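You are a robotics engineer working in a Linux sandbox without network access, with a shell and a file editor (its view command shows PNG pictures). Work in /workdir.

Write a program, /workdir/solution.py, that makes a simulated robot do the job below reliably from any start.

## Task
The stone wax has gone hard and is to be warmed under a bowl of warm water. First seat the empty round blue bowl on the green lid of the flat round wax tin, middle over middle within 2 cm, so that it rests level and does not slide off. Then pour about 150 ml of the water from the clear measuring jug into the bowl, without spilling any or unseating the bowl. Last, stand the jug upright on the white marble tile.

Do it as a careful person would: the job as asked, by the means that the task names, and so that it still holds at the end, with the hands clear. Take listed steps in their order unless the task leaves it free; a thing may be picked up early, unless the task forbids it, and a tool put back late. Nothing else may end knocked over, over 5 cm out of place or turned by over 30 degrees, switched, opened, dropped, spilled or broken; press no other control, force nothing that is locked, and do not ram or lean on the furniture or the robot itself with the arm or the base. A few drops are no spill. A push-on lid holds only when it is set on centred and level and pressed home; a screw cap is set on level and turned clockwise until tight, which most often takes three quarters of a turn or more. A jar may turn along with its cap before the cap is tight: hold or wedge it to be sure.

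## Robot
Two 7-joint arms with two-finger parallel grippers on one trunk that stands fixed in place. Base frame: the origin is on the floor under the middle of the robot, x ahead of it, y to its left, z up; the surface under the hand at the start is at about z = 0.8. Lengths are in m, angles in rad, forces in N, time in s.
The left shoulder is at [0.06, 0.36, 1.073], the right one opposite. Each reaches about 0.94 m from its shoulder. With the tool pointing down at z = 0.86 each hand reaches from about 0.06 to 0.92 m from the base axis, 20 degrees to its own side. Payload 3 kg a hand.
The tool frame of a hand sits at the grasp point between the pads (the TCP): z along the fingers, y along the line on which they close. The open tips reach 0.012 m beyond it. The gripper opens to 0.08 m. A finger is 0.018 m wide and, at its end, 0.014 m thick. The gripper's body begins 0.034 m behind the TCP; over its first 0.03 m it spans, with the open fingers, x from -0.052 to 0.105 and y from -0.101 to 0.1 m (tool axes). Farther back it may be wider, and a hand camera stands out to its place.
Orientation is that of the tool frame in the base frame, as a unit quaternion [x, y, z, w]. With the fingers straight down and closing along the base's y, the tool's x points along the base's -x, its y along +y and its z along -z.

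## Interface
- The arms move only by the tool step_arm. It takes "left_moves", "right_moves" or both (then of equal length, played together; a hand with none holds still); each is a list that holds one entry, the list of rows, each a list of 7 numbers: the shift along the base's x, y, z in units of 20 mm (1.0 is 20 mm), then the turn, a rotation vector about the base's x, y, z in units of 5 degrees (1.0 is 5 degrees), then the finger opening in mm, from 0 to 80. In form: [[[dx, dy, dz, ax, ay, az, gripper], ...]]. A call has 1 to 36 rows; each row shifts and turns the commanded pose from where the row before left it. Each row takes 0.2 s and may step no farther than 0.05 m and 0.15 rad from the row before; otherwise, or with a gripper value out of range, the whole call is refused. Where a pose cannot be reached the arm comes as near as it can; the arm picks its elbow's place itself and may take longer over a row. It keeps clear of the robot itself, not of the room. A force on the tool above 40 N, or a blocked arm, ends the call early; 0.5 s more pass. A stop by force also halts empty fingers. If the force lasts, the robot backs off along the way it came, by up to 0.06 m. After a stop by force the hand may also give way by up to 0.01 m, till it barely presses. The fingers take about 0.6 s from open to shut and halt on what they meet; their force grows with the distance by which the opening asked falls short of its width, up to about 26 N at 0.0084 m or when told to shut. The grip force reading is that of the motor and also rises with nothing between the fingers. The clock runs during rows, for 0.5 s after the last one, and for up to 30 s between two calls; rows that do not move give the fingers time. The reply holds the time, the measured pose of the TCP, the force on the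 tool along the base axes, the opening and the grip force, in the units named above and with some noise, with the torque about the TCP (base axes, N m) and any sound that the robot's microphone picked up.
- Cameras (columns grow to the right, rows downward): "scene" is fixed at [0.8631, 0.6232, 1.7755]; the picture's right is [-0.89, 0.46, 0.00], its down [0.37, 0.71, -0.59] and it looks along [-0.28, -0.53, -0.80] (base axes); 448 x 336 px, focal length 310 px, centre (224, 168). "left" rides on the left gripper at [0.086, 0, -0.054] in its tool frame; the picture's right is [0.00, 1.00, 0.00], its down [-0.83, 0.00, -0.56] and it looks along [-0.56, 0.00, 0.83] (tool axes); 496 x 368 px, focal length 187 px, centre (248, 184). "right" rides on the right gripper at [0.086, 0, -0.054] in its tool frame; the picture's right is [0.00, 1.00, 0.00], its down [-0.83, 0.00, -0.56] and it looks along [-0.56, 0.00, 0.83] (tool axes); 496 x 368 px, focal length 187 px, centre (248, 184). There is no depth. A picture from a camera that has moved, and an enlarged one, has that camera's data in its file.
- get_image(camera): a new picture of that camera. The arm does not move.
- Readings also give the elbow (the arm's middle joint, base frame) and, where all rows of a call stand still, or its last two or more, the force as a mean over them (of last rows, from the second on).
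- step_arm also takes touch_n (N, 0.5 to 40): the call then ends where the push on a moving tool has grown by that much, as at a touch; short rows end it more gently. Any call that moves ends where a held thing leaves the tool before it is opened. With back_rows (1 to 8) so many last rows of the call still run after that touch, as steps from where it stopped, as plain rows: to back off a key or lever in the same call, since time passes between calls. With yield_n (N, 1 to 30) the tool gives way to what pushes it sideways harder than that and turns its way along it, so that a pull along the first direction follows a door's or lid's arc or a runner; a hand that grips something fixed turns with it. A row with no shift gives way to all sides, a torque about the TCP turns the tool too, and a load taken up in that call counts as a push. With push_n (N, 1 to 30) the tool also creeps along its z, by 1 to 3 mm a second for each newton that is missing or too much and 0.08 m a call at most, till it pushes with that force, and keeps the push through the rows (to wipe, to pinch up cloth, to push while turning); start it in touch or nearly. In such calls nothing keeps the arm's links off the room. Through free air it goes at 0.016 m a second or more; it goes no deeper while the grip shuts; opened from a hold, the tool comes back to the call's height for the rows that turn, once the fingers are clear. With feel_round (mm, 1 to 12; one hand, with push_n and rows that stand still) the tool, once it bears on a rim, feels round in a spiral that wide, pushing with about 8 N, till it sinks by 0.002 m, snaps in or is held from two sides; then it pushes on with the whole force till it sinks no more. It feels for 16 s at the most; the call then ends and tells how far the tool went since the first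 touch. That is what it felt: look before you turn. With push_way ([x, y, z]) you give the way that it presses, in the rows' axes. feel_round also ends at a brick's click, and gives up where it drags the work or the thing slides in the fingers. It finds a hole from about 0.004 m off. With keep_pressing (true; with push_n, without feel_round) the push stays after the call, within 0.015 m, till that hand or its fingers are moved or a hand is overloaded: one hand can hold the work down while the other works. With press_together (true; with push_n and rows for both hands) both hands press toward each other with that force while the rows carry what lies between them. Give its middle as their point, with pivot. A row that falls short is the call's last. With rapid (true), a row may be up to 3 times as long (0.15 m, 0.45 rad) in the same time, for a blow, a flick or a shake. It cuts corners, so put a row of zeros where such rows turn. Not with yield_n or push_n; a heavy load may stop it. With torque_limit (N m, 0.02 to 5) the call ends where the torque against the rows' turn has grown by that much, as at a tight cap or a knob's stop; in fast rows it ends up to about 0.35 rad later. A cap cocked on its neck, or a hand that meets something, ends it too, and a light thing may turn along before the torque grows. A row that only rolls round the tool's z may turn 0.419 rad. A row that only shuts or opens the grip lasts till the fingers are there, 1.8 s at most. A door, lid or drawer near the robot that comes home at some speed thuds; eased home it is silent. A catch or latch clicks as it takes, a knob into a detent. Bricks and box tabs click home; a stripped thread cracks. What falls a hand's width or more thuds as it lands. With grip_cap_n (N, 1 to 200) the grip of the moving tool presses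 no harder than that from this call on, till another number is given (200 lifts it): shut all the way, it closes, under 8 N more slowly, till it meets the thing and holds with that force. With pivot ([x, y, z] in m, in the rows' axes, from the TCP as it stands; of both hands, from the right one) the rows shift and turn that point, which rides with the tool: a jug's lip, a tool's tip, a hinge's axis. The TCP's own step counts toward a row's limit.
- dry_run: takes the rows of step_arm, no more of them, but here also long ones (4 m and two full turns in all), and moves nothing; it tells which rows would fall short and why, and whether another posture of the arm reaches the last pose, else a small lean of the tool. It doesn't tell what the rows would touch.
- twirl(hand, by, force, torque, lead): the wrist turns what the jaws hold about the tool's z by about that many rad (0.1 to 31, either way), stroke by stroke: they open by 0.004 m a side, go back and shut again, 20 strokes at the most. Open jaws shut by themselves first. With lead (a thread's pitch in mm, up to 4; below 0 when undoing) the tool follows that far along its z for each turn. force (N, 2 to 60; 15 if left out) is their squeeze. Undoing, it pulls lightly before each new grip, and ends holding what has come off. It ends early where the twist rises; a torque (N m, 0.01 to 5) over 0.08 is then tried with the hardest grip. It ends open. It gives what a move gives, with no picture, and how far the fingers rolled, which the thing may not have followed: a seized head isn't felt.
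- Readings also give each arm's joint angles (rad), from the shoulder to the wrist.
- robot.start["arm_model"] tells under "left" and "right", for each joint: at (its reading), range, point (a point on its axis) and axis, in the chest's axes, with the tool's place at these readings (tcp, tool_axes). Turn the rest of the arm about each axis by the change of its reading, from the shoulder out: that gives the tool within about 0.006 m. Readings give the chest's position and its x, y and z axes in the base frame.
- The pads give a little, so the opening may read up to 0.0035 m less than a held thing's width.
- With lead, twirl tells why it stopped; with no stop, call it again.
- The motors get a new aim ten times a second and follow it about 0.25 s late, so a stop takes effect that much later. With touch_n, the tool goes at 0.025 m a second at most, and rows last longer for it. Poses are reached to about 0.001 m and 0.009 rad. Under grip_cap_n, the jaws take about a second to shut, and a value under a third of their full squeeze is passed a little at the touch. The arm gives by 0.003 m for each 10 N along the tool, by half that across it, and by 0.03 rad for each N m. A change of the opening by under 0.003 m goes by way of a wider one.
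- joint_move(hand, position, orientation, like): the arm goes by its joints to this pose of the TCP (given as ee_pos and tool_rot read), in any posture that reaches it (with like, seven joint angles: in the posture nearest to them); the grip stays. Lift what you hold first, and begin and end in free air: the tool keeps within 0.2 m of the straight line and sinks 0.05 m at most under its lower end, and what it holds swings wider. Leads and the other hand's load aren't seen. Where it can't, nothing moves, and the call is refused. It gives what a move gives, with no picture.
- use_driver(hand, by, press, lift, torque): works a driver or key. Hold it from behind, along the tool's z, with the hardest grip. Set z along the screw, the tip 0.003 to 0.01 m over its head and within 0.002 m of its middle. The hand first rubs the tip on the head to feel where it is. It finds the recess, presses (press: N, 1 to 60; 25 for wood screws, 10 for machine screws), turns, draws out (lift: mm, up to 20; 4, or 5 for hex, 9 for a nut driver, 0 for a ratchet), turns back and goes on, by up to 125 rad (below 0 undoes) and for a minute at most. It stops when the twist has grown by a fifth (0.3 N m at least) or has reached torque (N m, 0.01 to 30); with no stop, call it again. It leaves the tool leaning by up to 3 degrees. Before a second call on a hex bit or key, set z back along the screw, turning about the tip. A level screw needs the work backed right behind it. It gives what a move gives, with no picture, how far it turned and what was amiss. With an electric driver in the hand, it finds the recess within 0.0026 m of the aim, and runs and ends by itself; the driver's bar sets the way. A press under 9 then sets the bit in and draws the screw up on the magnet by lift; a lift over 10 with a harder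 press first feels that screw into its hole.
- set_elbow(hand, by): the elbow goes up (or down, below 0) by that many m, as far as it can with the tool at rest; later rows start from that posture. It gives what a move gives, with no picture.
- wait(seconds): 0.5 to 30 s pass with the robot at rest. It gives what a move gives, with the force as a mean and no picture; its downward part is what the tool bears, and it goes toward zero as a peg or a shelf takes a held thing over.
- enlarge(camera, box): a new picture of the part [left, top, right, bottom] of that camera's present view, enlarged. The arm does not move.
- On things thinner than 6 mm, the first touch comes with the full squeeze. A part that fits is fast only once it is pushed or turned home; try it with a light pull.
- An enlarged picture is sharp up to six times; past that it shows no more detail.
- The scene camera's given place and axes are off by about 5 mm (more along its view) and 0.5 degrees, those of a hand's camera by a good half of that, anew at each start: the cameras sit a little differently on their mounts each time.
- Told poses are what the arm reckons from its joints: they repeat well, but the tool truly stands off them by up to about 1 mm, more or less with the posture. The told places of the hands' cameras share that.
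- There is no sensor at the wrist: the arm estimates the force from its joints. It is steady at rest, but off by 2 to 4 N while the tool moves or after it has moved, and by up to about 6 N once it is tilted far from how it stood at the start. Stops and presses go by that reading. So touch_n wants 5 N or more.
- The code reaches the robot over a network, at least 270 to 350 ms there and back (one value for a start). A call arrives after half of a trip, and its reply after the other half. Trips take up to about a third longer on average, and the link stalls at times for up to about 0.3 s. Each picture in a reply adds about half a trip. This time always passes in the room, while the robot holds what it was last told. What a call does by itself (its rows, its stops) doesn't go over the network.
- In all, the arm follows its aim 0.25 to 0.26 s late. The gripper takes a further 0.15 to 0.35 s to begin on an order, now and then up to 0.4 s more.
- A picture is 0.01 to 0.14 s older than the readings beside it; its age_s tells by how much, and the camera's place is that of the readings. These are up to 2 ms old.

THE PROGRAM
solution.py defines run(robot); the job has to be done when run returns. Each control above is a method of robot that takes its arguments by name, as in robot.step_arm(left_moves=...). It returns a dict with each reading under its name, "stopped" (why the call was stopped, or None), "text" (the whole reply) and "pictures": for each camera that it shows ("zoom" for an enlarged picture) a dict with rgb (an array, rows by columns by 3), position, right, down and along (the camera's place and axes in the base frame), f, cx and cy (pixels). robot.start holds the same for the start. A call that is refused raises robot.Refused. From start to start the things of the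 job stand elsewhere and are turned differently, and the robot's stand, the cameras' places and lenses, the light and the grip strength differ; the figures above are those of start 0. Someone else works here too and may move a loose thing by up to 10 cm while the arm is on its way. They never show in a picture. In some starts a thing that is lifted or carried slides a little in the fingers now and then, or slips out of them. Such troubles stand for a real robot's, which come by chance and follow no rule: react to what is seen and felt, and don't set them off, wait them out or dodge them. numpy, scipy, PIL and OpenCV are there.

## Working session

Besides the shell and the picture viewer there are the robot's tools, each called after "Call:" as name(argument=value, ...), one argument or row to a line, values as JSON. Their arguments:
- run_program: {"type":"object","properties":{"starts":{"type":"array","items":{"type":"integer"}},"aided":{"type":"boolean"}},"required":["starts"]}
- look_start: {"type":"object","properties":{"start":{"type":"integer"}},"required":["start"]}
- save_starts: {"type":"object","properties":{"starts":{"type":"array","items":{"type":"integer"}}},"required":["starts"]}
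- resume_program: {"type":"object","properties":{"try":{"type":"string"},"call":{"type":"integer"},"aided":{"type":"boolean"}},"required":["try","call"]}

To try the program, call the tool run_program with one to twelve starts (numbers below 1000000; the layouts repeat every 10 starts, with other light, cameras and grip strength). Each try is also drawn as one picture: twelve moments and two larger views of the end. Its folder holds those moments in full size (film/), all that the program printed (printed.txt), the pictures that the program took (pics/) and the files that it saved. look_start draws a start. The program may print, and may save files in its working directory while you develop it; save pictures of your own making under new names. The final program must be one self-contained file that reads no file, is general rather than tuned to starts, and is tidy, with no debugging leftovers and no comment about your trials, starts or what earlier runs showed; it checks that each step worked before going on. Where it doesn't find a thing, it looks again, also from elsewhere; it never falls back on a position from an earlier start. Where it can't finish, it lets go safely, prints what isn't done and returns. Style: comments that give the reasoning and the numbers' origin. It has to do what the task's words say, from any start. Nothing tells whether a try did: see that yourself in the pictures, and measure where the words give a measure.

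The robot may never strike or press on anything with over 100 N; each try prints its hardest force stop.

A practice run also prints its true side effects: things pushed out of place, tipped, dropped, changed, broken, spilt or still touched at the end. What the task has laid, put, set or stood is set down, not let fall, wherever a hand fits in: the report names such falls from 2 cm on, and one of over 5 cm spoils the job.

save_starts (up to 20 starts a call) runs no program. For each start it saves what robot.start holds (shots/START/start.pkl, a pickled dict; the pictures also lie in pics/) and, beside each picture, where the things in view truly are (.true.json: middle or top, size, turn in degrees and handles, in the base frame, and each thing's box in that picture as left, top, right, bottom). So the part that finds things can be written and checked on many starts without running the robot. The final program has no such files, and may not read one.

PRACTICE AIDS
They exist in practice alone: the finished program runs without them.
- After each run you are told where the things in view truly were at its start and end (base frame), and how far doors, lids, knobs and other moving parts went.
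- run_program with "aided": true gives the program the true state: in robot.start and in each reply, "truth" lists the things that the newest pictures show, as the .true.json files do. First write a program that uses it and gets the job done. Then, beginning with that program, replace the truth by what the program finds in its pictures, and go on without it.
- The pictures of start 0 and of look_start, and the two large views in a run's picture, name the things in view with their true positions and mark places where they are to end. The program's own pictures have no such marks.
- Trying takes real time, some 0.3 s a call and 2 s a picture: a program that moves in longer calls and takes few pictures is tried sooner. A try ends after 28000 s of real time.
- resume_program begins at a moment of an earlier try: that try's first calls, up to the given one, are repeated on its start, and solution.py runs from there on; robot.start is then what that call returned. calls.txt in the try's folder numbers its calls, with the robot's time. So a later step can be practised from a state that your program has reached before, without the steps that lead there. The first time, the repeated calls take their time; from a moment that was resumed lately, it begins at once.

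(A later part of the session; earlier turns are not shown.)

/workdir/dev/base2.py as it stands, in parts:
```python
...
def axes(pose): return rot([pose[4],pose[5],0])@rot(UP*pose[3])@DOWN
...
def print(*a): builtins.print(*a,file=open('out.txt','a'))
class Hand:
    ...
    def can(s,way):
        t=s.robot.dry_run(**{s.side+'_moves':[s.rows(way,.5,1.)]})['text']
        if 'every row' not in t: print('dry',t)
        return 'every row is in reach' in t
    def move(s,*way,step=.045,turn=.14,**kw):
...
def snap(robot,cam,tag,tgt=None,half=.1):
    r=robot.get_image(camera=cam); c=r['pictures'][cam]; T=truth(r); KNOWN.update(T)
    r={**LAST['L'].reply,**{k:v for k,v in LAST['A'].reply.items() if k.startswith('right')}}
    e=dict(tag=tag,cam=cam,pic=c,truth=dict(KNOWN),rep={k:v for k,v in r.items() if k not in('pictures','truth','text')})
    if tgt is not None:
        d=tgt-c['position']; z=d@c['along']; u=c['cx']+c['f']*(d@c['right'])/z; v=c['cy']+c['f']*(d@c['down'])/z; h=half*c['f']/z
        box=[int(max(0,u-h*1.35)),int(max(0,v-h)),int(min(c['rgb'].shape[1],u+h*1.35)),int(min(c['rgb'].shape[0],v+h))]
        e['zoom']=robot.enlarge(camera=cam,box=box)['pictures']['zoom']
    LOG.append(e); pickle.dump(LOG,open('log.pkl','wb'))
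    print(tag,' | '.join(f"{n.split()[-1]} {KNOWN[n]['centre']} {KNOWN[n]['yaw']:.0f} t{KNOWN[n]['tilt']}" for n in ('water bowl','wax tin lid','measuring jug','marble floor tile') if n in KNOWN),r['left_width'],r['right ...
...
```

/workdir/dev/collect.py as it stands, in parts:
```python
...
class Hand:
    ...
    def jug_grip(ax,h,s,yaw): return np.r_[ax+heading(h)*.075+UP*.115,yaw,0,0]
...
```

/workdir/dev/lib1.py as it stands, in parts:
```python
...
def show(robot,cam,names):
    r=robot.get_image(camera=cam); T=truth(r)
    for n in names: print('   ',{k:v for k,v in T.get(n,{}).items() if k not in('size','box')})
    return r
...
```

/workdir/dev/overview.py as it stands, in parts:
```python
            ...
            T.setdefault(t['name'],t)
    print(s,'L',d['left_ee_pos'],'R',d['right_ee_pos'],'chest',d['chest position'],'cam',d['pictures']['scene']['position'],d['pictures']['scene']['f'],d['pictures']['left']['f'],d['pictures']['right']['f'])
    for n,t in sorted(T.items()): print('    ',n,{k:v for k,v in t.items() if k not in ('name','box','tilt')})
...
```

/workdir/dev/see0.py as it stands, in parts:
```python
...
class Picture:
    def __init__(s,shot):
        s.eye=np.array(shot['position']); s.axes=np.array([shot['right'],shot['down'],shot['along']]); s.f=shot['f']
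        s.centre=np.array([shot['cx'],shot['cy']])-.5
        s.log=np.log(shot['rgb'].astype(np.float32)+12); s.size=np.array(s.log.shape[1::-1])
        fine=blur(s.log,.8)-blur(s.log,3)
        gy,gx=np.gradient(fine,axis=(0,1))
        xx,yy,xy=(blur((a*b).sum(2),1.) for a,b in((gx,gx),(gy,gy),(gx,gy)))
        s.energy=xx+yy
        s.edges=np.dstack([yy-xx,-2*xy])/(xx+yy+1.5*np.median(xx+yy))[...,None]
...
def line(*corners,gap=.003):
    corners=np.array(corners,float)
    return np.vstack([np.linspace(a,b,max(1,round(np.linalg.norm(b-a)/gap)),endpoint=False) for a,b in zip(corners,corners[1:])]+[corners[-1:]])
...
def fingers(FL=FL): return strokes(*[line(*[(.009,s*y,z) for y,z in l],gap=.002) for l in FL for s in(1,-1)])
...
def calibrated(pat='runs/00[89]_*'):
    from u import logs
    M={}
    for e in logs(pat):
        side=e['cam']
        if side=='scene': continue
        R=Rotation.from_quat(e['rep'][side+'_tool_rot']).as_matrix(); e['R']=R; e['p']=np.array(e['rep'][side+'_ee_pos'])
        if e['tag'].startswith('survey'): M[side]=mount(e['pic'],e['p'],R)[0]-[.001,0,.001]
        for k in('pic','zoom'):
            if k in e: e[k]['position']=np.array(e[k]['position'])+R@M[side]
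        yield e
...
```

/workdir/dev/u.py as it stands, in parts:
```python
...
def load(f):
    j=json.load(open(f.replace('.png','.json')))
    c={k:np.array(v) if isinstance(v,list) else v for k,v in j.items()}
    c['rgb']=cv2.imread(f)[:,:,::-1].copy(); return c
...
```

```bash
cd /workdir; cat > dev/core.py <<'E'
"""Seat the bowl on the wax tin, pour 150 ml into it and stand the jug on the tile.

Each thing is found by laying its outline over the edges in the hand cameras' pictures.
One hand works while the other one watches. The left hand moves the bowl, the right one
the jug; both hold by pinching the wall at the rim.

A pose is [x, y, z, yaw, lean about x, lean about y]: first the yaw, then the lean. The
yaw is never wrapped, so it also tells how far a wrist is wound. A thing's origin is the
middle of its foot. A hand's is the TCP, with z pointing up the wrist and the camera at -x.
Sizes of things were measured in enlarged pictures; all lengths are in m.
"""
import cv2
import numpy as np
from scipy.spatial.transform import Rotation

DEG = np.pi / 180
UP = np.array([0.0, 0.0, 1.0])

TABLE = 0.8
WANTED_ML = 150
BOWL_RADIUS, BOWL_HEIGHT = 0.095, 0.081
TIN_HEIGHT = 0.031
TILE_HALF, TILE_HEIGHT = 0.1, 0.009
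JUG_HEIGHT = 0.145
JUG_LIP = np.array([0.071, 0.0, JUG_HEIGHT])  # the spout points along the jug's x
CAMERA = np.array([-0.086, 0.0, 0.054])  # its place on the hand
CARRY_HEIGHT = 0.05  # clears the tin, yet what slips out lands on its foot


class Setback(Exception):
    """A step did not work out; it may be tried again from a safe state."""


# ---------------------------------------------------------------- geometry

def heading(angle):
    return np.array([np.cos(angle), np.sin(angle), 0.0])


def bearing(vector):
    return np.arctan2(vector[..., 1], vector[..., 0])


def wrapped(angle):
    return (angle + np.pi) % (2 * np.pi) - np.pi


def apart(a, b):
    """Distance on the level."""
    return np.linalg.norm(a[..., :2] - b[..., :2], axis=-1)


def pose_at(position, yaw=0.0, lean=0.0, towards=0.0):
    """A pose whose top leans by `lean` towards the bearing `towards`."""
    return np.r_[position[:3], yaw, -lean * np.sin(towards), lean * np.cos(towards)]


def axes_of(poses):
    flat = poses.reshape(-1, 6)
    zero = np.zeros(len(flat))
    turn = (Rotation.from_rotvec(np.c_[flat[:, 4:], zero])
            * Rotation.from_rotvec(np.c_[zero, zero, flat[:, 3]]))
    return turn.as_matrix().reshape(poses.shape[:-1] + (3, 3))


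def pose_from(position, axes, near):
    """The pose with these axes whose yaw is nearest to `near`."""
    pose = pose_at(position, 0.0, np.arccos(min(axes[2, 2], 1.0)), bearing(axes[:, 2]))
    pose[3] = near + wrapped(bearing(axes_of(pose).T @ axes[:, 0]) - near)
    return pose


def placed(poses, points):
    return points @ np.swapaxes(axes_of(poses), -1, -2) + poses[..., None, :3]


def chained(a, b):
    return pose_from(placed(a, b[:3])[0], axes_of(a) @ axes_of(b), a[3] + b[3])


def inverse(pose):
    back = axes_of(pose).T
    return pose_from(-back @ pose[:3], back, -pose[3])


def raised(pose, height):
    return pose + np.r_[UP * height, 0, 0, 0]


def drawn_back(pose, distance):
    """The pose moved along its own z."""
    return chained(pose, pose_at(UP * distance))


def arc(radius, height, half=np.pi, pieces=48):
    angle = np.linspace(-half, half, pieces + 1)
    return np.c_[radius * np.cos(angle), radius * np.sin(angle), np.full(pieces + 1, height)]


def polyline(corners, piece):
    corners = np.array(corners)
    sides = [np.linspace(a, b, int(np.ceil(np.linalg.norm(b - a) / piece)), endpoint=False)
             for a, b in zip(corners, corners[1:])]
    return np.vstack(sides + [corners[-1:]])


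def square(half, height):
    corners = [(1, 1), (-1, 1), (-1, -1), (1, -1), (1, 1)]
    return polyline([(x * half, y * half, height) for x, y in corners], 0.02)


def disc(radius, height):
    return np.vstack([arc(radius * part, height, pieces=12) for part in (0.4, 0.7, 1.0)])


def strokes(*lines):
    """An outline: the middles of the lines' pieces, and a point just ahead of each."""
    a = np.vstack([line[:-1] for line in lines])
    b = np.vstack([line[1:] for line in lines])
    return np.array([0.5 * a + 0.5 * b, 0.4 * a + 0.6 * b])


# ---------------------------------------------------------------- the things

def jug_bore(height):
    """The jug's inner radius."""
    return 0.0485 + 0.062 * height


def jug_holds(tilt):
    """The ml that stay in the jug at this tilt: thin slices, cut off level with the spout."""
    step = 0.0005
    height = np.arange(0.003, JUG_HEIGHT, step)
    radius = jug_bore(height)
    # The water leaves halfway out along the narrow spout, 0.065 from the axis.
    cut = np.clip((0.065 - (JUG_HEIGHT - height) / np.tan(tilt)) / radius, -1, 1)
    return 1e6 * step * np.sum(radius**2 * (np.arccos(cut) - cut * np.sqrt(1 - cut**2)))


def tilt_that_leaves(ml):
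    tilts = np.arange(85, 5, -1) * DEG
    return np.interp(ml, [jug_holds(tilt) for tilt in tilts], tilts)


def jug_outline():
    """The rim, which swells into the spout, and the top bar of the handle."""
    angle = np.linspace(-np.pi, np.pi, 73)
    radius = 0.0592 + 0.012 * np.exp(-(angle / 0.29)**2)
    half = [(-0.062, 0.011, 0.137), (-0.094, 0.011, 0.137), (-0.096, 0.008, 0.135)]
    handle = polyline(half + [(x, -y, z) for x, y, z in half[::-1]], 0.003)
    return strokes(arc(radius, JUG_HEIGHT, pieces=72), handle)


def finger_outline():
    """Edges of the wide open fingers on the side that faces the camera, as (y, z)."""
    edges = [[(0.040, -0.0085), (0.055, -0.0085), (0.055, 0.006)],
             [(0.050, -0.0075), (0.050, 0.006)],
             [(0.0565, 0.0075), (0.0675, 0.023), (0.0675, 0.033)],
             [(0.0492, 0.0072), (0.0397, 0.0163), (0.046, 0.0285)]]
    return strokes(*[polyline([(-0.008, side * y, z) for y, z in edge], 0.002)
                     for edge in edges for side in (1, -1)])


class Thing:
    """An outline, and a test of the colours inside and outside it.

    Colours are logarithms of (R, G, B), so that their differences outlast a change of
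    light. Each limit lies about midway between the thing and its nearest look-alike.
    """

    def __init__(self, name, outline, inside, outside, colours_fit, least_match):
        self.name, self.outline, self.least_match = name, outline, least_match
        self.inside, self.outside, self.colours_fit = inside, outside, colours_fit


def is_blue(inside, _outside):
    return inside[2] - inside[0] > 0.3


def is_dark_green(inside, outside):
    red, green, blue = inside - outside
    return red < -0.3 and green - red > 0.04 and green - blue > 0.02


def is_brass(inside, outside):
    red, _, blue = inside - outside
    return red - blue > 0.02 and inside[0] > inside[2]


def is_water(inside, outside):
    red, green, blue = inside - outside
    return -0.5 < green < 0.22 and 0.025 < blue - red < 0.25 and green - red > 0.012


def is_white(inside, outside):
    return abs(inside[2] - inside[0] + 0.05) < 0.25 and (inside - outside).mean() > -0.35


def water_at(level):
    """The jug is all but invisible from afar; the edge of its water is not."""
    return Thing("jug", strokes(arc(jug_bore(level), level)), disc(0.04, level),
                 arc(0.075, level), is_water, 0.4)


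# The tin's x is turned to the camera: its foot and the lid's skirt show on that side only.
TIN_FRONT = [arc(0.042, 0.0, 1.3, 14), arc(0.0455, 0.019, 1.3, 14)]
TIN = Thing("tin", strokes(*TIN_FRONT, arc(0.0455, 0.029), arc(0.039, TIN_HEIGHT)),
            disc(0.033, TIN_HEIGHT), arc(0.07, 0.02), is_dark_green, 0.45)
COVERED_TIN = Thing("tin", strokes(*TIN_FRONT), arc(0.042, 0.01, 0.9),
                    arc(0.052, 0.0, 0.9), is_brass, 0.35)
BOWL = Thing("bowl", strokes(arc(BOWL_RADIUS, BOWL_HEIGHT, pieces=72)),
             disc(0.075, BOWL_HEIGHT), arc(0.12, BOWL_HEIGHT), is_blue, 0.4)
TILE = Thing("tile", strokes(square(TILE_HALF, TILE_HEIGHT)), disc(0.09, TILE_HEIGHT),
             square(0.12, 0.0), is_white, 0.55)
JUG_OUTLINE = jug_outline()


# ---------------------------------------------------------------- seeing

def blurred(image, sigma):
    return cv2.GaussianBlur(image, (0, 0), sigma)


class Picture:
    def __init__(self, shot, mount_error):
        self.axes = np.array([shot["right"], shot["down"], shot["along"]])
        self.eye = np.array(shot["position"]) + mount_error @ self.axes
        self.focal = shot["f"]
        self.centre = np.array([shot["cx"], shot["cy"]]) - 0.5  # pixels count from their middle
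        self.colours = np.log(shot["rgb"].astype(np.float32) + 12)  # 12 quiets the dark grain
        self.size = np.array(self.colours.shape[1::-1])
        # The direction of each edge as a doubled angle, of length 1 once it stands out of
        # the grain: glass then counts as much as paint. Soft shadows are filtered out.
        dy, dx = np.gradient(blurred(self.colours, 0.8) - blurred(self.colours, 3), axis=(0, 1))
        xx, yy, xy = (blurred((a * b).sum(2), 1) for a, b in ((dx, dx), (dy, dy), (dx, dy)))
        strength = xx + yy + 1.5 * np.median(xx + yy) + 1e-9
        self.edges = np.dstack([yy - xx, -2 * xy]) / strength[..., None]
        # A skirt round each edge leads a search to it from some pixels away.
        self.wide_edges = blurred(self.edges, 1.5)

    def pixels(self, points):
        ray = (points - self.eye) @ self.axes.T
        pixels = self.centre + self.focal * ray[..., :2] / np.maximum(ray[..., 2:], 1e-3)
        return pixels.astype(np.float32)

    def shows(self, points):
        pixels = self.pixels(points)
        return ((pixels >= 0) & (pixels <= self.size - 1)).all(-1)

    def colours_at(self, points):
        return cv2.remap(self.colours, self.pixels(points)[None], None, cv2.INTER_LINEAR,
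                         borderMode=cv2.BORDER_REPLICATE)[0]

    def match(self, poses, outline):
        """For each pose, about the share of the outline that runs along edges."""
        at, ahead = (self.pixels(placed(poses, points)) for points in outline)
        x, y = np.moveaxis(ahead - at, -1, 0)
        edge = cv2.remap((self.edges + self.wide_edges) / 2, at, None, cv2.INTER_LINEAR)
        along = edge[..., 0] * (x * x - y * y) + edge[..., 1] * 2 * x * y
        return (along / (x * x + y * y + 1e-12)).mean(-1)

    def colours_fit(self, thing, pose):
        return thing.colours_fit(*(np.median(self.colours_at(placed(pose, points)), axis=0)
                                   for points in (thing.inside, thing.outside)))


def fitted(pictures, outline, pose, spread, rounds=20):
    """The best pose within about `spread` of the given one, and its match.

    Differential evolution: it follows the slanting ridges on which distance trades
    against height and lean, and hidden parts of the outline do not lead it astray.
    """
    chance = np.random.default_rng(0)
    trials = pose + chance.uniform(-1, 1, (100 * rounds, 6)) * spread
    for _ in range(rounds):
        marks = np.mean([picture.match(trials, outline) for picture in pictures], axis=0)
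        best = trials[np.argsort(marks)[-50:]]
        a, b, c = best[chance.integers(len(best), size=(3, 300))]
        children = a + chance.uniform(0.1, 0.8, (len(a), 1)) * (b - c)
        trials = np.vstack([best, np.clip(children, pose - spread, pose + spread)])
    return best[-1], marks.max()


def slack(level, height=0.0, yaw=0.0, lean=0.0):
    return np.array([level, level, height, yaw, lean, lean])


def search(picture, thing, around, span):
    """The thing's pose, upright within `span` of `around` and at that height, or None."""
    step = 3.5 * np.linalg.norm(around[:3] - picture.eye) / picture.focal  # 3.5 px
    offsets = np.arange(-span, span + step, step)
    yaws = np.arange(0, 90, 7.5) * DEG if thing is TILE else [0.0]
    poses = np.array(np.meshgrid(around[0] + offsets, around[1] + offsets, around[2],
                                 yaws, 0, 0)).reshape(6, -1).T
    poses = poses[picture.shows(poses[:, :3])]
    if not len(poses):
        return None
    if thing is not TILE:
        poses[:, 3] = bearing(picture.eye - poses[:, :3])
    batches = np.array_split(poses, len(poses) // 4000 + 1)
    marks = np.concatenate([picture.match(batch, thing.outline) for batch in batches])
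    found, best_match = None, thing.least_match
    spread = slack(step, yaw=7.5 * DEG if thing is TILE else 0.0)
    for _ in range(12):
        peak = poses[marks.argmax()]
        marks[apart(poses, peak) < 3 * step] = -1
        pose, match = fitted([picture], thing.outline, peak, spread, rounds=4)
        if match > best_match and picture.colours_fit(thing, pose):
            found, best_match = pose, match
    return found


def read_jug(picture, rough):
    """The standing jug's pose and its water's level from a near view, or None if unclear."""
    rim = strokes(arc(0.0592, JUG_HEIGHT, pieces=72))
    pose, _ = fitted([picture], rim, rough, slack(0.014, 0.006))
    turns = np.tile(pose, (180, 1))
    turns[:, 3] = np.arange(-180, 180, 2) * DEG
    marks = picture.match(turns, JUG_OUTLINE)
    pose = turns[marks.argmax()]
    # Spout and handle are a third of the outline; they must win clearly over chance edges.
    lead = marks.max() - marks[abs(wrapped(turns[:, 3] - pose[3])) > 20 * DEG].max()
    pose, match = fitted([picture], JUG_OUTLINE, pose, slack(0.003, 0.003, 4 * DEG))
    if match < 0.25 or lead < 0.05:
        return None
    pose[2] = rough[2]
    levels = np.arange(0.008, 0.12, 0.001)
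    marks = [picture.match(pose[None], water_at(level).outline)[0] for level in levels]
    return pose, levels[np.argmax(marks)]


def read_pool(picture, bowl):
    """The ml in the bowl, from how far the water has climbed its far wall; 0 if none shows."""
    bowl, _ = fitted([picture], BOWL.outline, bowl, slack(0.008, 0.008))
    bowl[3] = bearing(bowl[:3] - picture.eye)
    heights = np.arange(0.008, 0.036, 0.0002)
    radii = np.interp(heights, [0.008, 0.0195, 0.036], [0.054, 0.069, 0.08])
    wall = np.vstack([arc(r, z, 60 * DEG) for r, z in zip(radii, heights)])
    colours = picture.colours_at(placed(bowl, wall)).reshape(len(heights), -1, 3)
    # The water greys the blue. Ripples fray its edge, so take the middle of the change.
    blue = (colours[..., 2] - colours[..., 0]).mean(1)
    change = blue[6:] - blue[:-6]
    if change.max() < 0.06:
        return 0.0
    weight = np.maximum(change - change.max() / 2, 0)
    level = np.average(heights[3:-3], weights=weight)
    return np.interp(level, [0.009, 0.0195, 0.036], [0, 135, 430])


# ---------------------------------------------------------------- moving

# The longest row (m, rad) of an empty hand, of a loaded one, and when feeling for a touch.
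FREE, LADEN, FEELING = (0.04, 0.13), (0.016, 0.07), (0.004, 0.02)


class Hand:
    def __init__(self, robot, side):
        self.robot, self.side, self.reading = robot, side, robot.start
        model = robot.start["arm_model"][side]
        self.shoulder = np.add(robot.start["chest position"], model["point"][0])
        self.winding = -np.array(model["range"][6][::-1])  # the last joint turns against the yaw
        self.opening = 80
        self.pose = self.measured(0.0)
        self.way_back = []  # the poses that lead to where the load can be set down
        self.mount_error = self.calibrate(robot.start["pictures"][side])

    def calibrate(self, shot):
        """How far the camera sits off its told place, judged by where it sees the fingers."""
        picture = Picture(shot, np.zeros(3))
        seen, match = fitted([picture], finger_outline(), self.pose, slack(0.013, 0.013), 30)
        return picture.axes @ (self.pose - seen)[:3] if match > 0.4 else np.zeros(3)

    def measured(self, near):
        tool = Rotation.from_quat(self.reading[self.side + "_tool_rot"]).as_matrix()
        return pose_from(np.array(self.reading[self.side + "_ee_pos"]), tool * [-1, 1, -1], near)

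    def holds(self):
        """The walls are 3 to 4 mm thick; empty fingers shut to nothing."""
        return self.opening == 0 and self.reading[self.side + "_width"] > 0.0012

    def picture(self):
        shot = self.robot.get_image(camera=self.side)["pictures"][self.side]
        self.last_picture = Picture(shot, self.mount_error)
        return self.last_picture

    def close_up(self, middle, radius):
        """An enlargement round `middle`; the hand must not have moved since its last picture."""
        whole = self.last_picture
        half = whole.focal * radius / ((middle[:3] - whole.eye) @ whole.axes[2])
        half = np.minimum(half * whole.size / whole.size[1], whole.size / 2)
        centre = np.clip(whole.pixels(middle[:3]), half, whole.size - half)
        box = [int(value) for value in np.r_[centre - half, centre + half]]
        shot = self.robot.enlarge(camera=self.side, box=box)["pictures"]["zoom"]
        return Picture(shot, self.mount_error)

    def rows(self, poses):
        rows = []
        for a, b in zip([self.pose, *poses], poses):
            turn = Rotation.from_matrix(axes_of(b) @ axes_of(a).T).as_rotvec()
            rows.append([*((b - a)[:3] / 0.02).tolist(), *(turn / (5 * DEG)).tolist(), self.opening])
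        return {self.side + "_moves": [rows]}

    def paced(self, way, pace, ramp):
        """Poses along the way, a row apart, that gather and lose speed over `ramp` rows."""
        way = np.array([self.pose, *way])
        legs = np.diff(way, axis=0)
        effort = np.maximum(np.linalg.norm(legs[:, :3], axis=1) / pace[0],
                            (abs(legs[:, 3]) + np.linalg.norm(legs[:, 4:], axis=1)) / pace[1])
        marks = np.r_[0, np.cumsum(effort + 1e-9)]
        calls = int(marks[-1] // (36 - ramp)) + 1  # a call takes 36 rows
        count = np.arange(1, int(marks[-1] / calls) + ramp + 1)
        speed = np.minimum(np.minimum(count, count[::-1]), ramp)
        stops = (np.arange(calls)[:, None] + np.cumsum(speed) / speed.sum()) * marks[-1] / calls
        return np.stack([np.interp(stops, marks, column) for column in way.T], axis=-1)

    def reaches(self, *way):
        poses = np.vstack(self.paced(way, (0.15, 0.5), 1))
        if len(poses) > 36:
            poses = way
        return "every row is in reach" in self.robot.dry_run(**self.rows(poses))["text"]

    def go(self, way, pace, **options):
        """Follow the way; False if the robot stopped short of its end."""
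        for poses in self.paced(way, pace, 1 if pace is FEELING else 3):
            self.reading = self.robot.step_arm(**self.rows(poses), **options)
            self.pose = poses[-1]
            measured = self.measured(self.pose[3])
            if self.reading["stopped"]:
                self.pose = measured
                return False
            if np.linalg.norm((measured - self.pose)[:3]) > 0.01:
                self.robot.step_arm(**self.rows([self.pose]))
                return False
        return True

    def move(self, *way, pace=None):
        laden = self.holds()
        arrived = self.go(way, pace or (LADEN if laden else FREE))
        if laden and not self.holds():
            raise Setback(f"the {self.side} hand lost its load")
        if not arrived:
            raise Setback(f"the {self.side} hand was stopped: {self.reading['stopped']}")

    def feel(self, goal, force, near_enough):
        """Creep to the goal; False if something firm stands in the way before it is near.

        The force reading wanders while the arm moves, so an early stop counts only if the
        hand gets no farther at the next push.
        """
        for _ in range(4):
            before = self.pose
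            self.go([goal], FEELING, touch_n=force)
            if np.linalg.norm((goal - self.pose)[:3]) < near_enough:
                return True
            if np.linalg.norm((before - self.pose)[:3]) < 0.003:
                break
        return False

    def jaws(self, opening):
        self.opening = opening
        self.reading = self.robot.step_arm(**self.rows([self.pose] * 2))

    def wound(self, pose):
        """The pose with the yaw that the wrist can take there (with 10 deg to spare), or None."""
        middle = bearing(pose[:3] - self.shoulder) + self.winding.mean()
        offset = wrapped(pose[3] - middle)
        if abs(offset) > np.ptp(self.winding) / 2 - 10 * DEG:
            return None
        return np.r_[pose[:3], middle + offset, pose[4:]]

    def view(self, target, azimuth, elevation, distance, lean):
        """Bring the camera to look along `azimuth` and down on the target, by way of free air."""
        pose = pose_at(np.zeros(3), azimuth, -lean, azimuth)
        away = UP * np.sin(elevation) - heading(azimuth) * np.cos(elevation)
        pose[:3] = target[:3] + distance * away - axes_of(pose) @ CAMERA
        self.travel(pose)

    def travel(self, goal):
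        """Go there with the fingers well over the jug, the tallest thing in this reach."""
        safe = TABLE + JUG_HEIGHT + 0.07
        self.move(*[raised(pose, max(safe - pose[2], 0)) for pose in (self.pose, goal)], goal)

    def pinch(self, grip):
        """From above the rim, go down over the wall and shut on it."""
        if not self.feel(grip, 8, 0.003):
            raise Setback(f"the {self.side} fingers met something on the way down")
        self.jaws(0)
        self.way_back = []
        if not self.holds() or self.reading[self.side + "_width"] > 0.008:
            self.release()
            raise Setback(f"the {self.side} fingers did not close on the wall")

    def release(self):
        self.jaws(PINCH_OPENING)
        self.move(drawn_back(self.pose, HOVER), pace=LADEN)

    def let_go(self):
        """From any state: set down what is held, open and draw back."""
        if self.holds() and self.way_back:
            self.go(self.way_back, LADEN)
        if self.holds():
            self.feel(raised(self.pose, -0.1), 6, 0.003)
        if self.opening == 0 or self.pose[2] < TABLE + JUG_HEIGHT + 0.02:
            self.jaws(PINCH_OPENING)
            self.go([drawn_back(self.pose, HOVER)], LADEN)


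# ---------------------------------------------------------------- the job

PINCH_OPENING = 32  # mm: 14 mm of play on each side of the wall
HOVER = 0.07  # from a pinch back to where the finger tips are 3 cm clear of the rim


def pinch_on(azimuth, radius, height, flare, quarter):
    """A hand's pose on a thing: astride its wall and in line with the wall's flare."""
    return pose_at(radius * heading(azimuth) + height * UP, azimuth + quarter * np.pi / 2,
                   flare, azimuth)


def bowl_pinch(azimuth):
    # 27 mm deep, so that the palm, 34 mm behind the TCP, just clears the rim.
    return pinch_on(azimuth, 0.0865, BOWL_HEIGHT - 0.027, 14 * DEG, 1)


def jug_pinches():
    # As deep as the palm allows, and as near to the handle as a finger fits (29 deg),
    # for there the tipped jug twists the pads least. The first leaves the most reach.
    return [pinch_on(np.pi + side * 29 * DEG, 0.0565, JUG_HEIGHT - 0.03, 3.3 * DEG, quarter)
            for side in (-1, 1) for quarter in (1, -1)]


def pouring(bowl, tilt):
    """The jug's pose at this tilt, on the way from upright beside the bowl to pouring.

    The lip comes in from outside the rim to 35 mm short of the middle, and sinks so that
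    the jug's wall stays 2 cm off the rim. Meanwhile the spout swings from the left
    towards the robot, which keeps the wrist within the arm's reach.
    """
    tilts = np.array([0, 45, 70]) * DEG
    azimuth = np.interp(tilt, tilts, [105, 140, 140]) * DEG
    short = np.interp(tilt, tilts, [0.108, 0.038, 0.032])
    height = BOWL_HEIGHT + np.interp(tilt, tilts, [0.083, 0.062, 0.036])
    lip = pose_at(bowl[:3] - short * heading(azimuth) + height * UP, azimuth, tilt, azimuth)
    return chained(lip, pose_at(-JUG_LIP))


class Job:
    def __init__(self, robot):
        self.robot = robot
        self.left, self.right = Hand(robot, "left"), Hand(robot, "right")
        self.known = {}  # where each thing was last seen, by name
        self.level = 0.04  # of the water in the jug; a guess that is near enough to find it
        self.poured = 0.0
        self.jug_grip = None  # the right hand's pose on the jug

    # ---- finding

    def glance(self, hand, thing, height=TABLE):
        """Look for the thing from where the hand is, as far round as it may have been pushed."""
        around = np.r_[self.known[thing.name][:2], height]
        pose = search(hand.picture(), thing, around, 0.14)
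        if pose is not None:
            self.known[thing.name] = pose
        return pose

    def survey(self, hand, *things):
        """Look over the table from one place after another until all these things are seen."""
        missing = list(things)
        own_side = np.sign(hand.shoulder[1])
        for x, y, z in ((0.56, 0.28, 1.22), (0.48, 0.4, 1.15), (0.66, 0.2, 1.15), (0.5, 0.15, 1.3)):
            hand.travel(pose_at([x, own_side * y, z]))
            picture = hand.picture()
            for thing in list(missing):
                pose = search(picture, thing, np.array([x + 0.15, own_side * y, TABLE]), 0.5)
                if pose is not None:
                    self.known[thing.name] = pose
                    missing.remove(thing)
            if not missing:
                return
        raise Setback("cannot find the " + " and the ".join(thing.name for thing in missing))

    def look_round(self):
        self.survey(self.right, TIN, TILE, water_at(self.level))
        self.survey(self.left, BOWL)

    def measure_bowl(self, hand):
        """The free bowl's whole pose: it may stand on the table, on the tin or half on it."""
        rough = self.glance(hand, BOWL, self.known["bowl"][2])
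        if rough is None:
            return None
        close_up = hand.close_up(raised(rough, BOWL_HEIGHT), 0.125)
        rim = strokes(arc(BOWL_RADIUS, 0.0, pieces=72))
        pose, match = fitted([close_up], rim, pose_at(raised(rough, BOWL_HEIGHT)),
                             slack(0.035, 0.04, lean=0.3), 30)
        if match < 0.45:
            return None
        self.known["bowl"] = drawn_back(pose, -BOWL_HEIGHT)
        return self.known["bowl"]

    def measure_tin(self, hand, thing):
        rough = self.glance(hand, thing)
        if rough is None:
            return None
        close_up = hand.close_up(raised(rough, 0.015), 0.06)
        pose, match = fitted([close_up], thing.outline, rough, slack(0.012))
        if match < thing.least_match:
            return None
        self.known["tin"] = pose
        return pose

    # ---- the bowl

    def take_bowl(self):
        """Pinch the bowl on the side nearest the shoulder, and lift it."""
        hand = self.left
        for _ in range(4):
            bowl = self.known["bowl"]
            pinch = bowl_pinch(bearing(hand.shoulder - bowl[:3]) - bowl[3])
            grip = hand.wound(chained(bowl, pinch))
            if apart(hand.pose, drawn_back(grip, HOVER)) < 0.012:
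                break
            hand.opening = PINCH_OPENING
            hand.travel(drawn_back(grip, HOVER + 0.015))
            if self.measure_bowl(hand) is None:
                self.survey(hand, BOWL)
        hand.move(drawn_back(grip, HOVER - 0.015))
        hand.pinch(grip)
        hand.way_back = [raised(grip, CARRY_HEIGHT)]
        hand.move(*hand.way_back)
        return pinch

    def held_bowl(self, pinch):
        """The hand's true pose on the bowl, which sags, twists and may have slid.

        The holding hand sees its rim from near, the watching hand sees it whole.
        """
        hand = self.left
        expected = drawn_back(chained(hand.pose, inverse(pinch)), BOWL_HEIGHT)
        pictures = [hand.picture(), self.right.close_up(expected, 0.12)]
        rim, match = fitted(pictures, strokes(arc(BOWL_RADIUS, 0.0, pieces=72)),
                            raised(expected, -0.012), slack(0.025, 0.03, lean=0.15), 30)
        if match < 0.35:
            raise Setback("the bowl does not hang as it was taken")
        pinch = chained(inverse(drawn_back(rim, -BOWL_HEIGHT)), hand.pose)
        if pinch[2] > BOWL_HEIGHT - 0.008:
            raise Setback("the bowl has slid to the finger tips")
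        return pinch

    def seat_bowl(self):
        hand, watcher = self.left, self.right
        watcher.view(raised(self.known["tin"], 0.02), 20 * DEG, 31 * DEG, 0.38, 20 * DEG)
        pinch = self.take_bowl()
        # The hand ends up on the bowl's left, out of the watcher's sight line.
        side = 110 * DEG
        yaw = side - bearing(pinch) - 2 * np.pi
        yaw += 2 * np.pi * round((hand.pose[3] - yaw - pinch[3]) / (2 * np.pi))

        def over_tin(aside, height):
            return chained(pose_at(self.known["tin"][:3] + aside * heading(side) + height * UP, yaw),
                           pinch)

        for _ in range(4):
            hand.move(over_tin(0.15, CARRY_HEIGHT))
            tin = self.measure_tin(watcher, TIN)
            if tin is None:
                hand.let_go()
                self.survey(watcher, TIN)
                raise Setback("the tin was not where it had been")
            pinch = self.held_bowl(pinch)
            hand.move(over_tin(0.13, CARRY_HEIGHT), over_tin(0.0, CARRY_HEIGHT))
            still = self.measure_tin(watcher, COVERED_TIN)
            self.known["tin"] = tin
            if still is not None and apart(still, tin) < 0.008:
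                break
        else:
            raise Setback("the tin cannot be seen under the bowl")
        pinch = self.held_bowl(pinch)
        hand.move(over_tin(0.0, TIN_HEIGHT + 0.012))
        # 3 mm past the lid cover the error of the fit; the pinch gives that much.
        if not hand.feel(over_tin(0.0, TIN_HEIGHT - 0.003), 5, 0.008):
            raise Setback("the bowl met something above the lid")
        self.known["bowl"] = raised(pose_at(tin), TIN_HEIGHT)
        hand.release()
        self.check_seat()

    def check_seat(self):
        """From low down, the rim and the tin under it show in one picture."""
        hand = self.left
        hand.opening = 80
        hand.view(raised(self.known["tin"], 0.02), -70 * DEG, 22 * DEG, 0.36, 32 * DEG)
        bowl, tin = self.measure_bowl(hand), self.measure_tin(hand, COVERED_TIN)
        if bowl is None or tin is None:
            raise Setback("the bowl cannot be seen on the tin")
        # 12 mm leave 8 mm of the allowed 2 cm for the error of the look itself.
        if (apart(bowl, tin) > 0.012 or abs(bowl[2] - TABLE - TIN_HEIGHT) > 0.008
                or np.hypot(*bowl[4:]) > 4 * DEG):
            raise Setback("the bowl does not sit level on the middle of the lid")
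        self.known["bowl"] = raised(pose_at([*bowl[:2], TABLE]), TIN_HEIGHT)

    # ---- the jug

    def measure_jug(self):
        """Look into the jug from above, from other sides if its handle does not show."""
        hand = self.right
        for turn, distance in ((0, 0.27), (50, 0.24), (-50, 0.24), (0, 0.21), (100, 0.24)):
            jug = self.known["jug"]
            hand.view(raised(jug, 0.1), bearing(jug[:3] - hand.shoulder) + turn * DEG,
                      80 * DEG, distance, -15 * DEG)
            rough = self.glance(hand, water_at(self.level), jug[2])
            if rough is None:
                self.survey(hand, water_at(self.level))
            elif apart(rough, jug) < 0.05:
                seen = read_jug(hand.close_up(raised(rough, 0.1), 0.115), rough)
                if seen is not None:
                    self.known["jug"], self.level = seen
                    return seen[0]
        raise Setback("the jug cannot be seen standing upright")

    def water_in_hand(self, expected, spread):
        """The middle of the water's edge in the right hand's axes, or None."""
        hand = self.right
        middle = pose_at(placed(hand.pose, expected)[0])
        hand.picture()
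        ring = strokes(arc(jug_bore(self.level), 0.0, pieces=72))
        pose, match = fitted([hand.close_up(middle, 0.075)], ring, middle, spread, 30)
        return placed(inverse(hand.pose), pose[:3])[0] if match > 0.4 else None

    def take_jug(self, route):
        """Pinch the jug in a way that lets the arm follow route(pinch) with it, and lift it."""
        hand = self.right
        hand.opening = PINCH_OPENING
        for _ in range(3):
            jug = self.measure_jug()
            for pinch in jug_pinches():
                grip = hand.wound(chained(jug, pinch))
                if grip is not None and hand.reaches(grip, *route(pinch)):
                    break
            else:
                raise Setback("no grip on the jug is within reach")
            hand.travel(drawn_back(grip, HOVER))
            still = self.glance(hand, water_at(self.level), jug[2])
            if still is not None and apart(still, jug) < 0.01:
                break
        else:
            raise Setback("the jug is not under the hand")
        hand.move(drawn_back(grip, HOVER - 0.012))
        hand.pinch(grip)
        self.jug_grip = chained(inverse(jug), hand.pose)
        self.water = self.water_in_hand(placed(inverse(self.jug_grip), self.level * UP)[0],
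                                        slack(0.012, 0.01))
        if self.water is None:
            raise Setback("the jug is not in the hand as it should be")
        hand.move(raised(hand.pose, CARRY_HEIGHT))

    def follow_slide(self):
        """See by its water whether the jug has slid down in the fingers, and allow for it."""
        water = self.water_in_hand(self.water - 0.015 * UP, slack(0.01, 0.025))
        if water is None:
            raise Setback("the jug does not hang as it was taken")
        self.jug_grip = drawn_back(self.jug_grip, self.water[2] - water[2])
        self.water = water
        if self.jug_grip[2] > JUG_HEIGHT - 0.012:
            raise Setback("the jug has slid to the finger tips")

    def turning_place(self):
        """Upright beside the bowl, far enough for the handle to swing round."""
        upright = pouring(self.known["bowl"], 0.0)
        return chained(upright, pose_at([-0.06, 0.0, 0.0]))

    def holding(self, jugs, pinch):
        """The hand's poses for these poses of the jug, wound as the first needs it."""
        poses = np.array([chained(jug, pinch) for jug in jugs])
        middle = bearing(poses[0, :3] - self.right.shoulder) + self.right.winding.mean()
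        poses[:, 3] += middle + wrapped(poses[0, 3] - middle) - poses[0, 3]
        return list(poses)

    def tipping(self, start, end):
        """The hand's way from one tilt of the jug to another."""
        tilts = np.linspace(start, end, int(abs(end - start) / (5 * DEG)) + 2)
        jugs = [pouring(self.known["bowl"], tilt) for tilt in (0.0, *tilts)]
        return self.holding(jugs, self.jug_grip)[1:]

    def pool(self):
        bowl = self.known["bowl"]
        self.poured = read_pool(self.left.close_up(raised(bowl, 0.055), 0.1), bowl)
        return self.poured

    def pour(self):
        hand, watcher = self.right, self.left
        watcher.view(raised(self.known["bowl"], 0.02), -70 * DEG, 46 * DEG, 0.48, 10 * DEG)

        def route(pinch):
            tilts = np.array([0, 25, 45, 72]) * DEG
            return self.holding([pouring(self.known["bowl"], tilt) for tilt in tilts], pinch)

        self.take_jug(route)
        bowl, jug = self.known["bowl"], self.known["jug"]
        outwards = max(0.22 - apart(jug, bowl), 0) * heading(bearing(jug - bowl))
        hand.move(hand.pose + np.r_[outwards, 0, 0, 0],
                  *self.holding([self.turning_place()], self.jug_grip))
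        self.follow_slide()
        still = self.measure_bowl(watcher)
        if still is None or apart(still, bowl) > 0.012:
            raise Setback("the bowl has been moved")
        self.known["bowl"] = bowl

        in_jug = 1e6 * np.pi * jug_bore(self.level / 2)**2 * (self.level - 0.003)
        before = self.pool()
        last = tilt_that_leaves(in_jug - (WANTED_ML - before)) + 5 * DEG
        tilt, step = 0.0, tilt_that_leaves(in_jug)
        while step > 0:
            hand.way_back = self.tipping(tilt, 0.0)
            hand.move(*self.tipping(tilt, tilt + step), pace=LADEN if tilt == 0 else FEELING)
            tilt += step
            self.robot.wait(seconds=1.5)
            missing = WANTED_ML - self.pool()
            step = min(missing / 22 * DEG, 3 * DEG, last - tilt) if missing > 10 else 0
        hand.move(*self.tipping(tilt, 40 * DEG))
        self.robot.wait(seconds=0.5)
        hand.move(*self.tipping(40 * DEG, 0.0), *self.holding([self.turning_place()], self.jug_grip))
        hand.way_back = []
        sunk = (self.pool() - before) * 1e-6 / (np.pi * jug_bore(self.level)**2)
        self.level -= sunk
        self.water = self.water - sunk * UP

    def spot_on_tile(self, pinch):
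        """The hand's pose that stands the jug as near the tile's middle as the arm reaches."""
        hand, tile = self.right, self.known["tile"]
        home = bearing(hand.shoulder - tile[:3])
        # The jug's foot (radius 0.051) stays wholly on the tile up to 0.049 off the middle.
        for short in np.arange(0.0, 0.05, 0.011):
            jug = pose_at(tile[:3] + short * heading(home) + TILE_HEIGHT * UP, home - bearing(pinch))
            spot = hand.wound(chained(jug, pinch))
            if spot is not None and hand.reaches(raised(spot, HOVER), spot):
                return spot
        raise Setback("the tile is out of reach")

    def stand_jug(self):
        hand, watcher = self.right, self.left
        if not hand.holds():
            self.take_jug(lambda pinch: [])
        for _ in range(4):
            tile = self.known["tile"]
            self.follow_slide()
            hand.move(raised(self.spot_on_tile(self.jug_grip), CARRY_HEIGHT - TILE_HEIGHT))
            still = self.glance(watcher, TILE)
            if still is None:
                self.survey(watcher, TILE)
            if apart(self.known["tile"], tile) < 0.02:
                break
        self.known["tile"] = tile
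        self.follow_slide()
        spot = self.spot_on_tile(self.jug_grip)
        hand.move(raised(spot, 0.02))
        hand.feel(raised(spot, -0.008), 5, 0.012)
        self.known["jug"] = pose_at(chained(spot, inverse(self.jug_grip)))
        hand.release()
        self.measure_jug()
        self.glance(hand, TILE)


def run(robot):
    job = Job(robot)
    steps = [("finding the things", job.look_round),
             ("seating the bowl on the tin", job.seat_bowl),
             (f"pouring {WANTED_ML} ml", job.pour),
             ("standing the jug on the tile", job.stand_jug)]
    for index, (name, step) in enumerate(steps):
        for _ in range(5):
            try:
                step()
                break
            except (Setback, robot.Refused) as trouble:
                print(f"While {name}: {trouble}.")
                job.left.let_go()
                job.right.let_go()
        else:
            print("Not done: " + "; ".join(name for name, _ in steps[index:]) + ".")
            return
    print(f"Done: the bowl sits on the tin with about {job.poured:.0f} ml, the jug on the tile.")
E
python3 - <<'E'
import pickle; S=pickle.load(open('/workdir/shots/0/start.pkl','rb')); print([k for k in S]); print(S['chest position'])
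E
```

```text
['stopped', 'text', 'clock', 'left_ee_pos', 'left_tool_rot', 'left_ft_force', 'left_ft_torque', 'left_width', 'left_gripper_force', 'left_joint angles', 'left_elbow', 'right_ee_pos', 'right_tool_rot', 'right_ft_force', 'right_ft_torque', 'right_width', 'right_gripper_force', 'right_joint angles', 'right_elbow', 'chest position', 'chest axes', 'pictures', 'arm_model']
[-0.0, 0.0002, 1.073]
```

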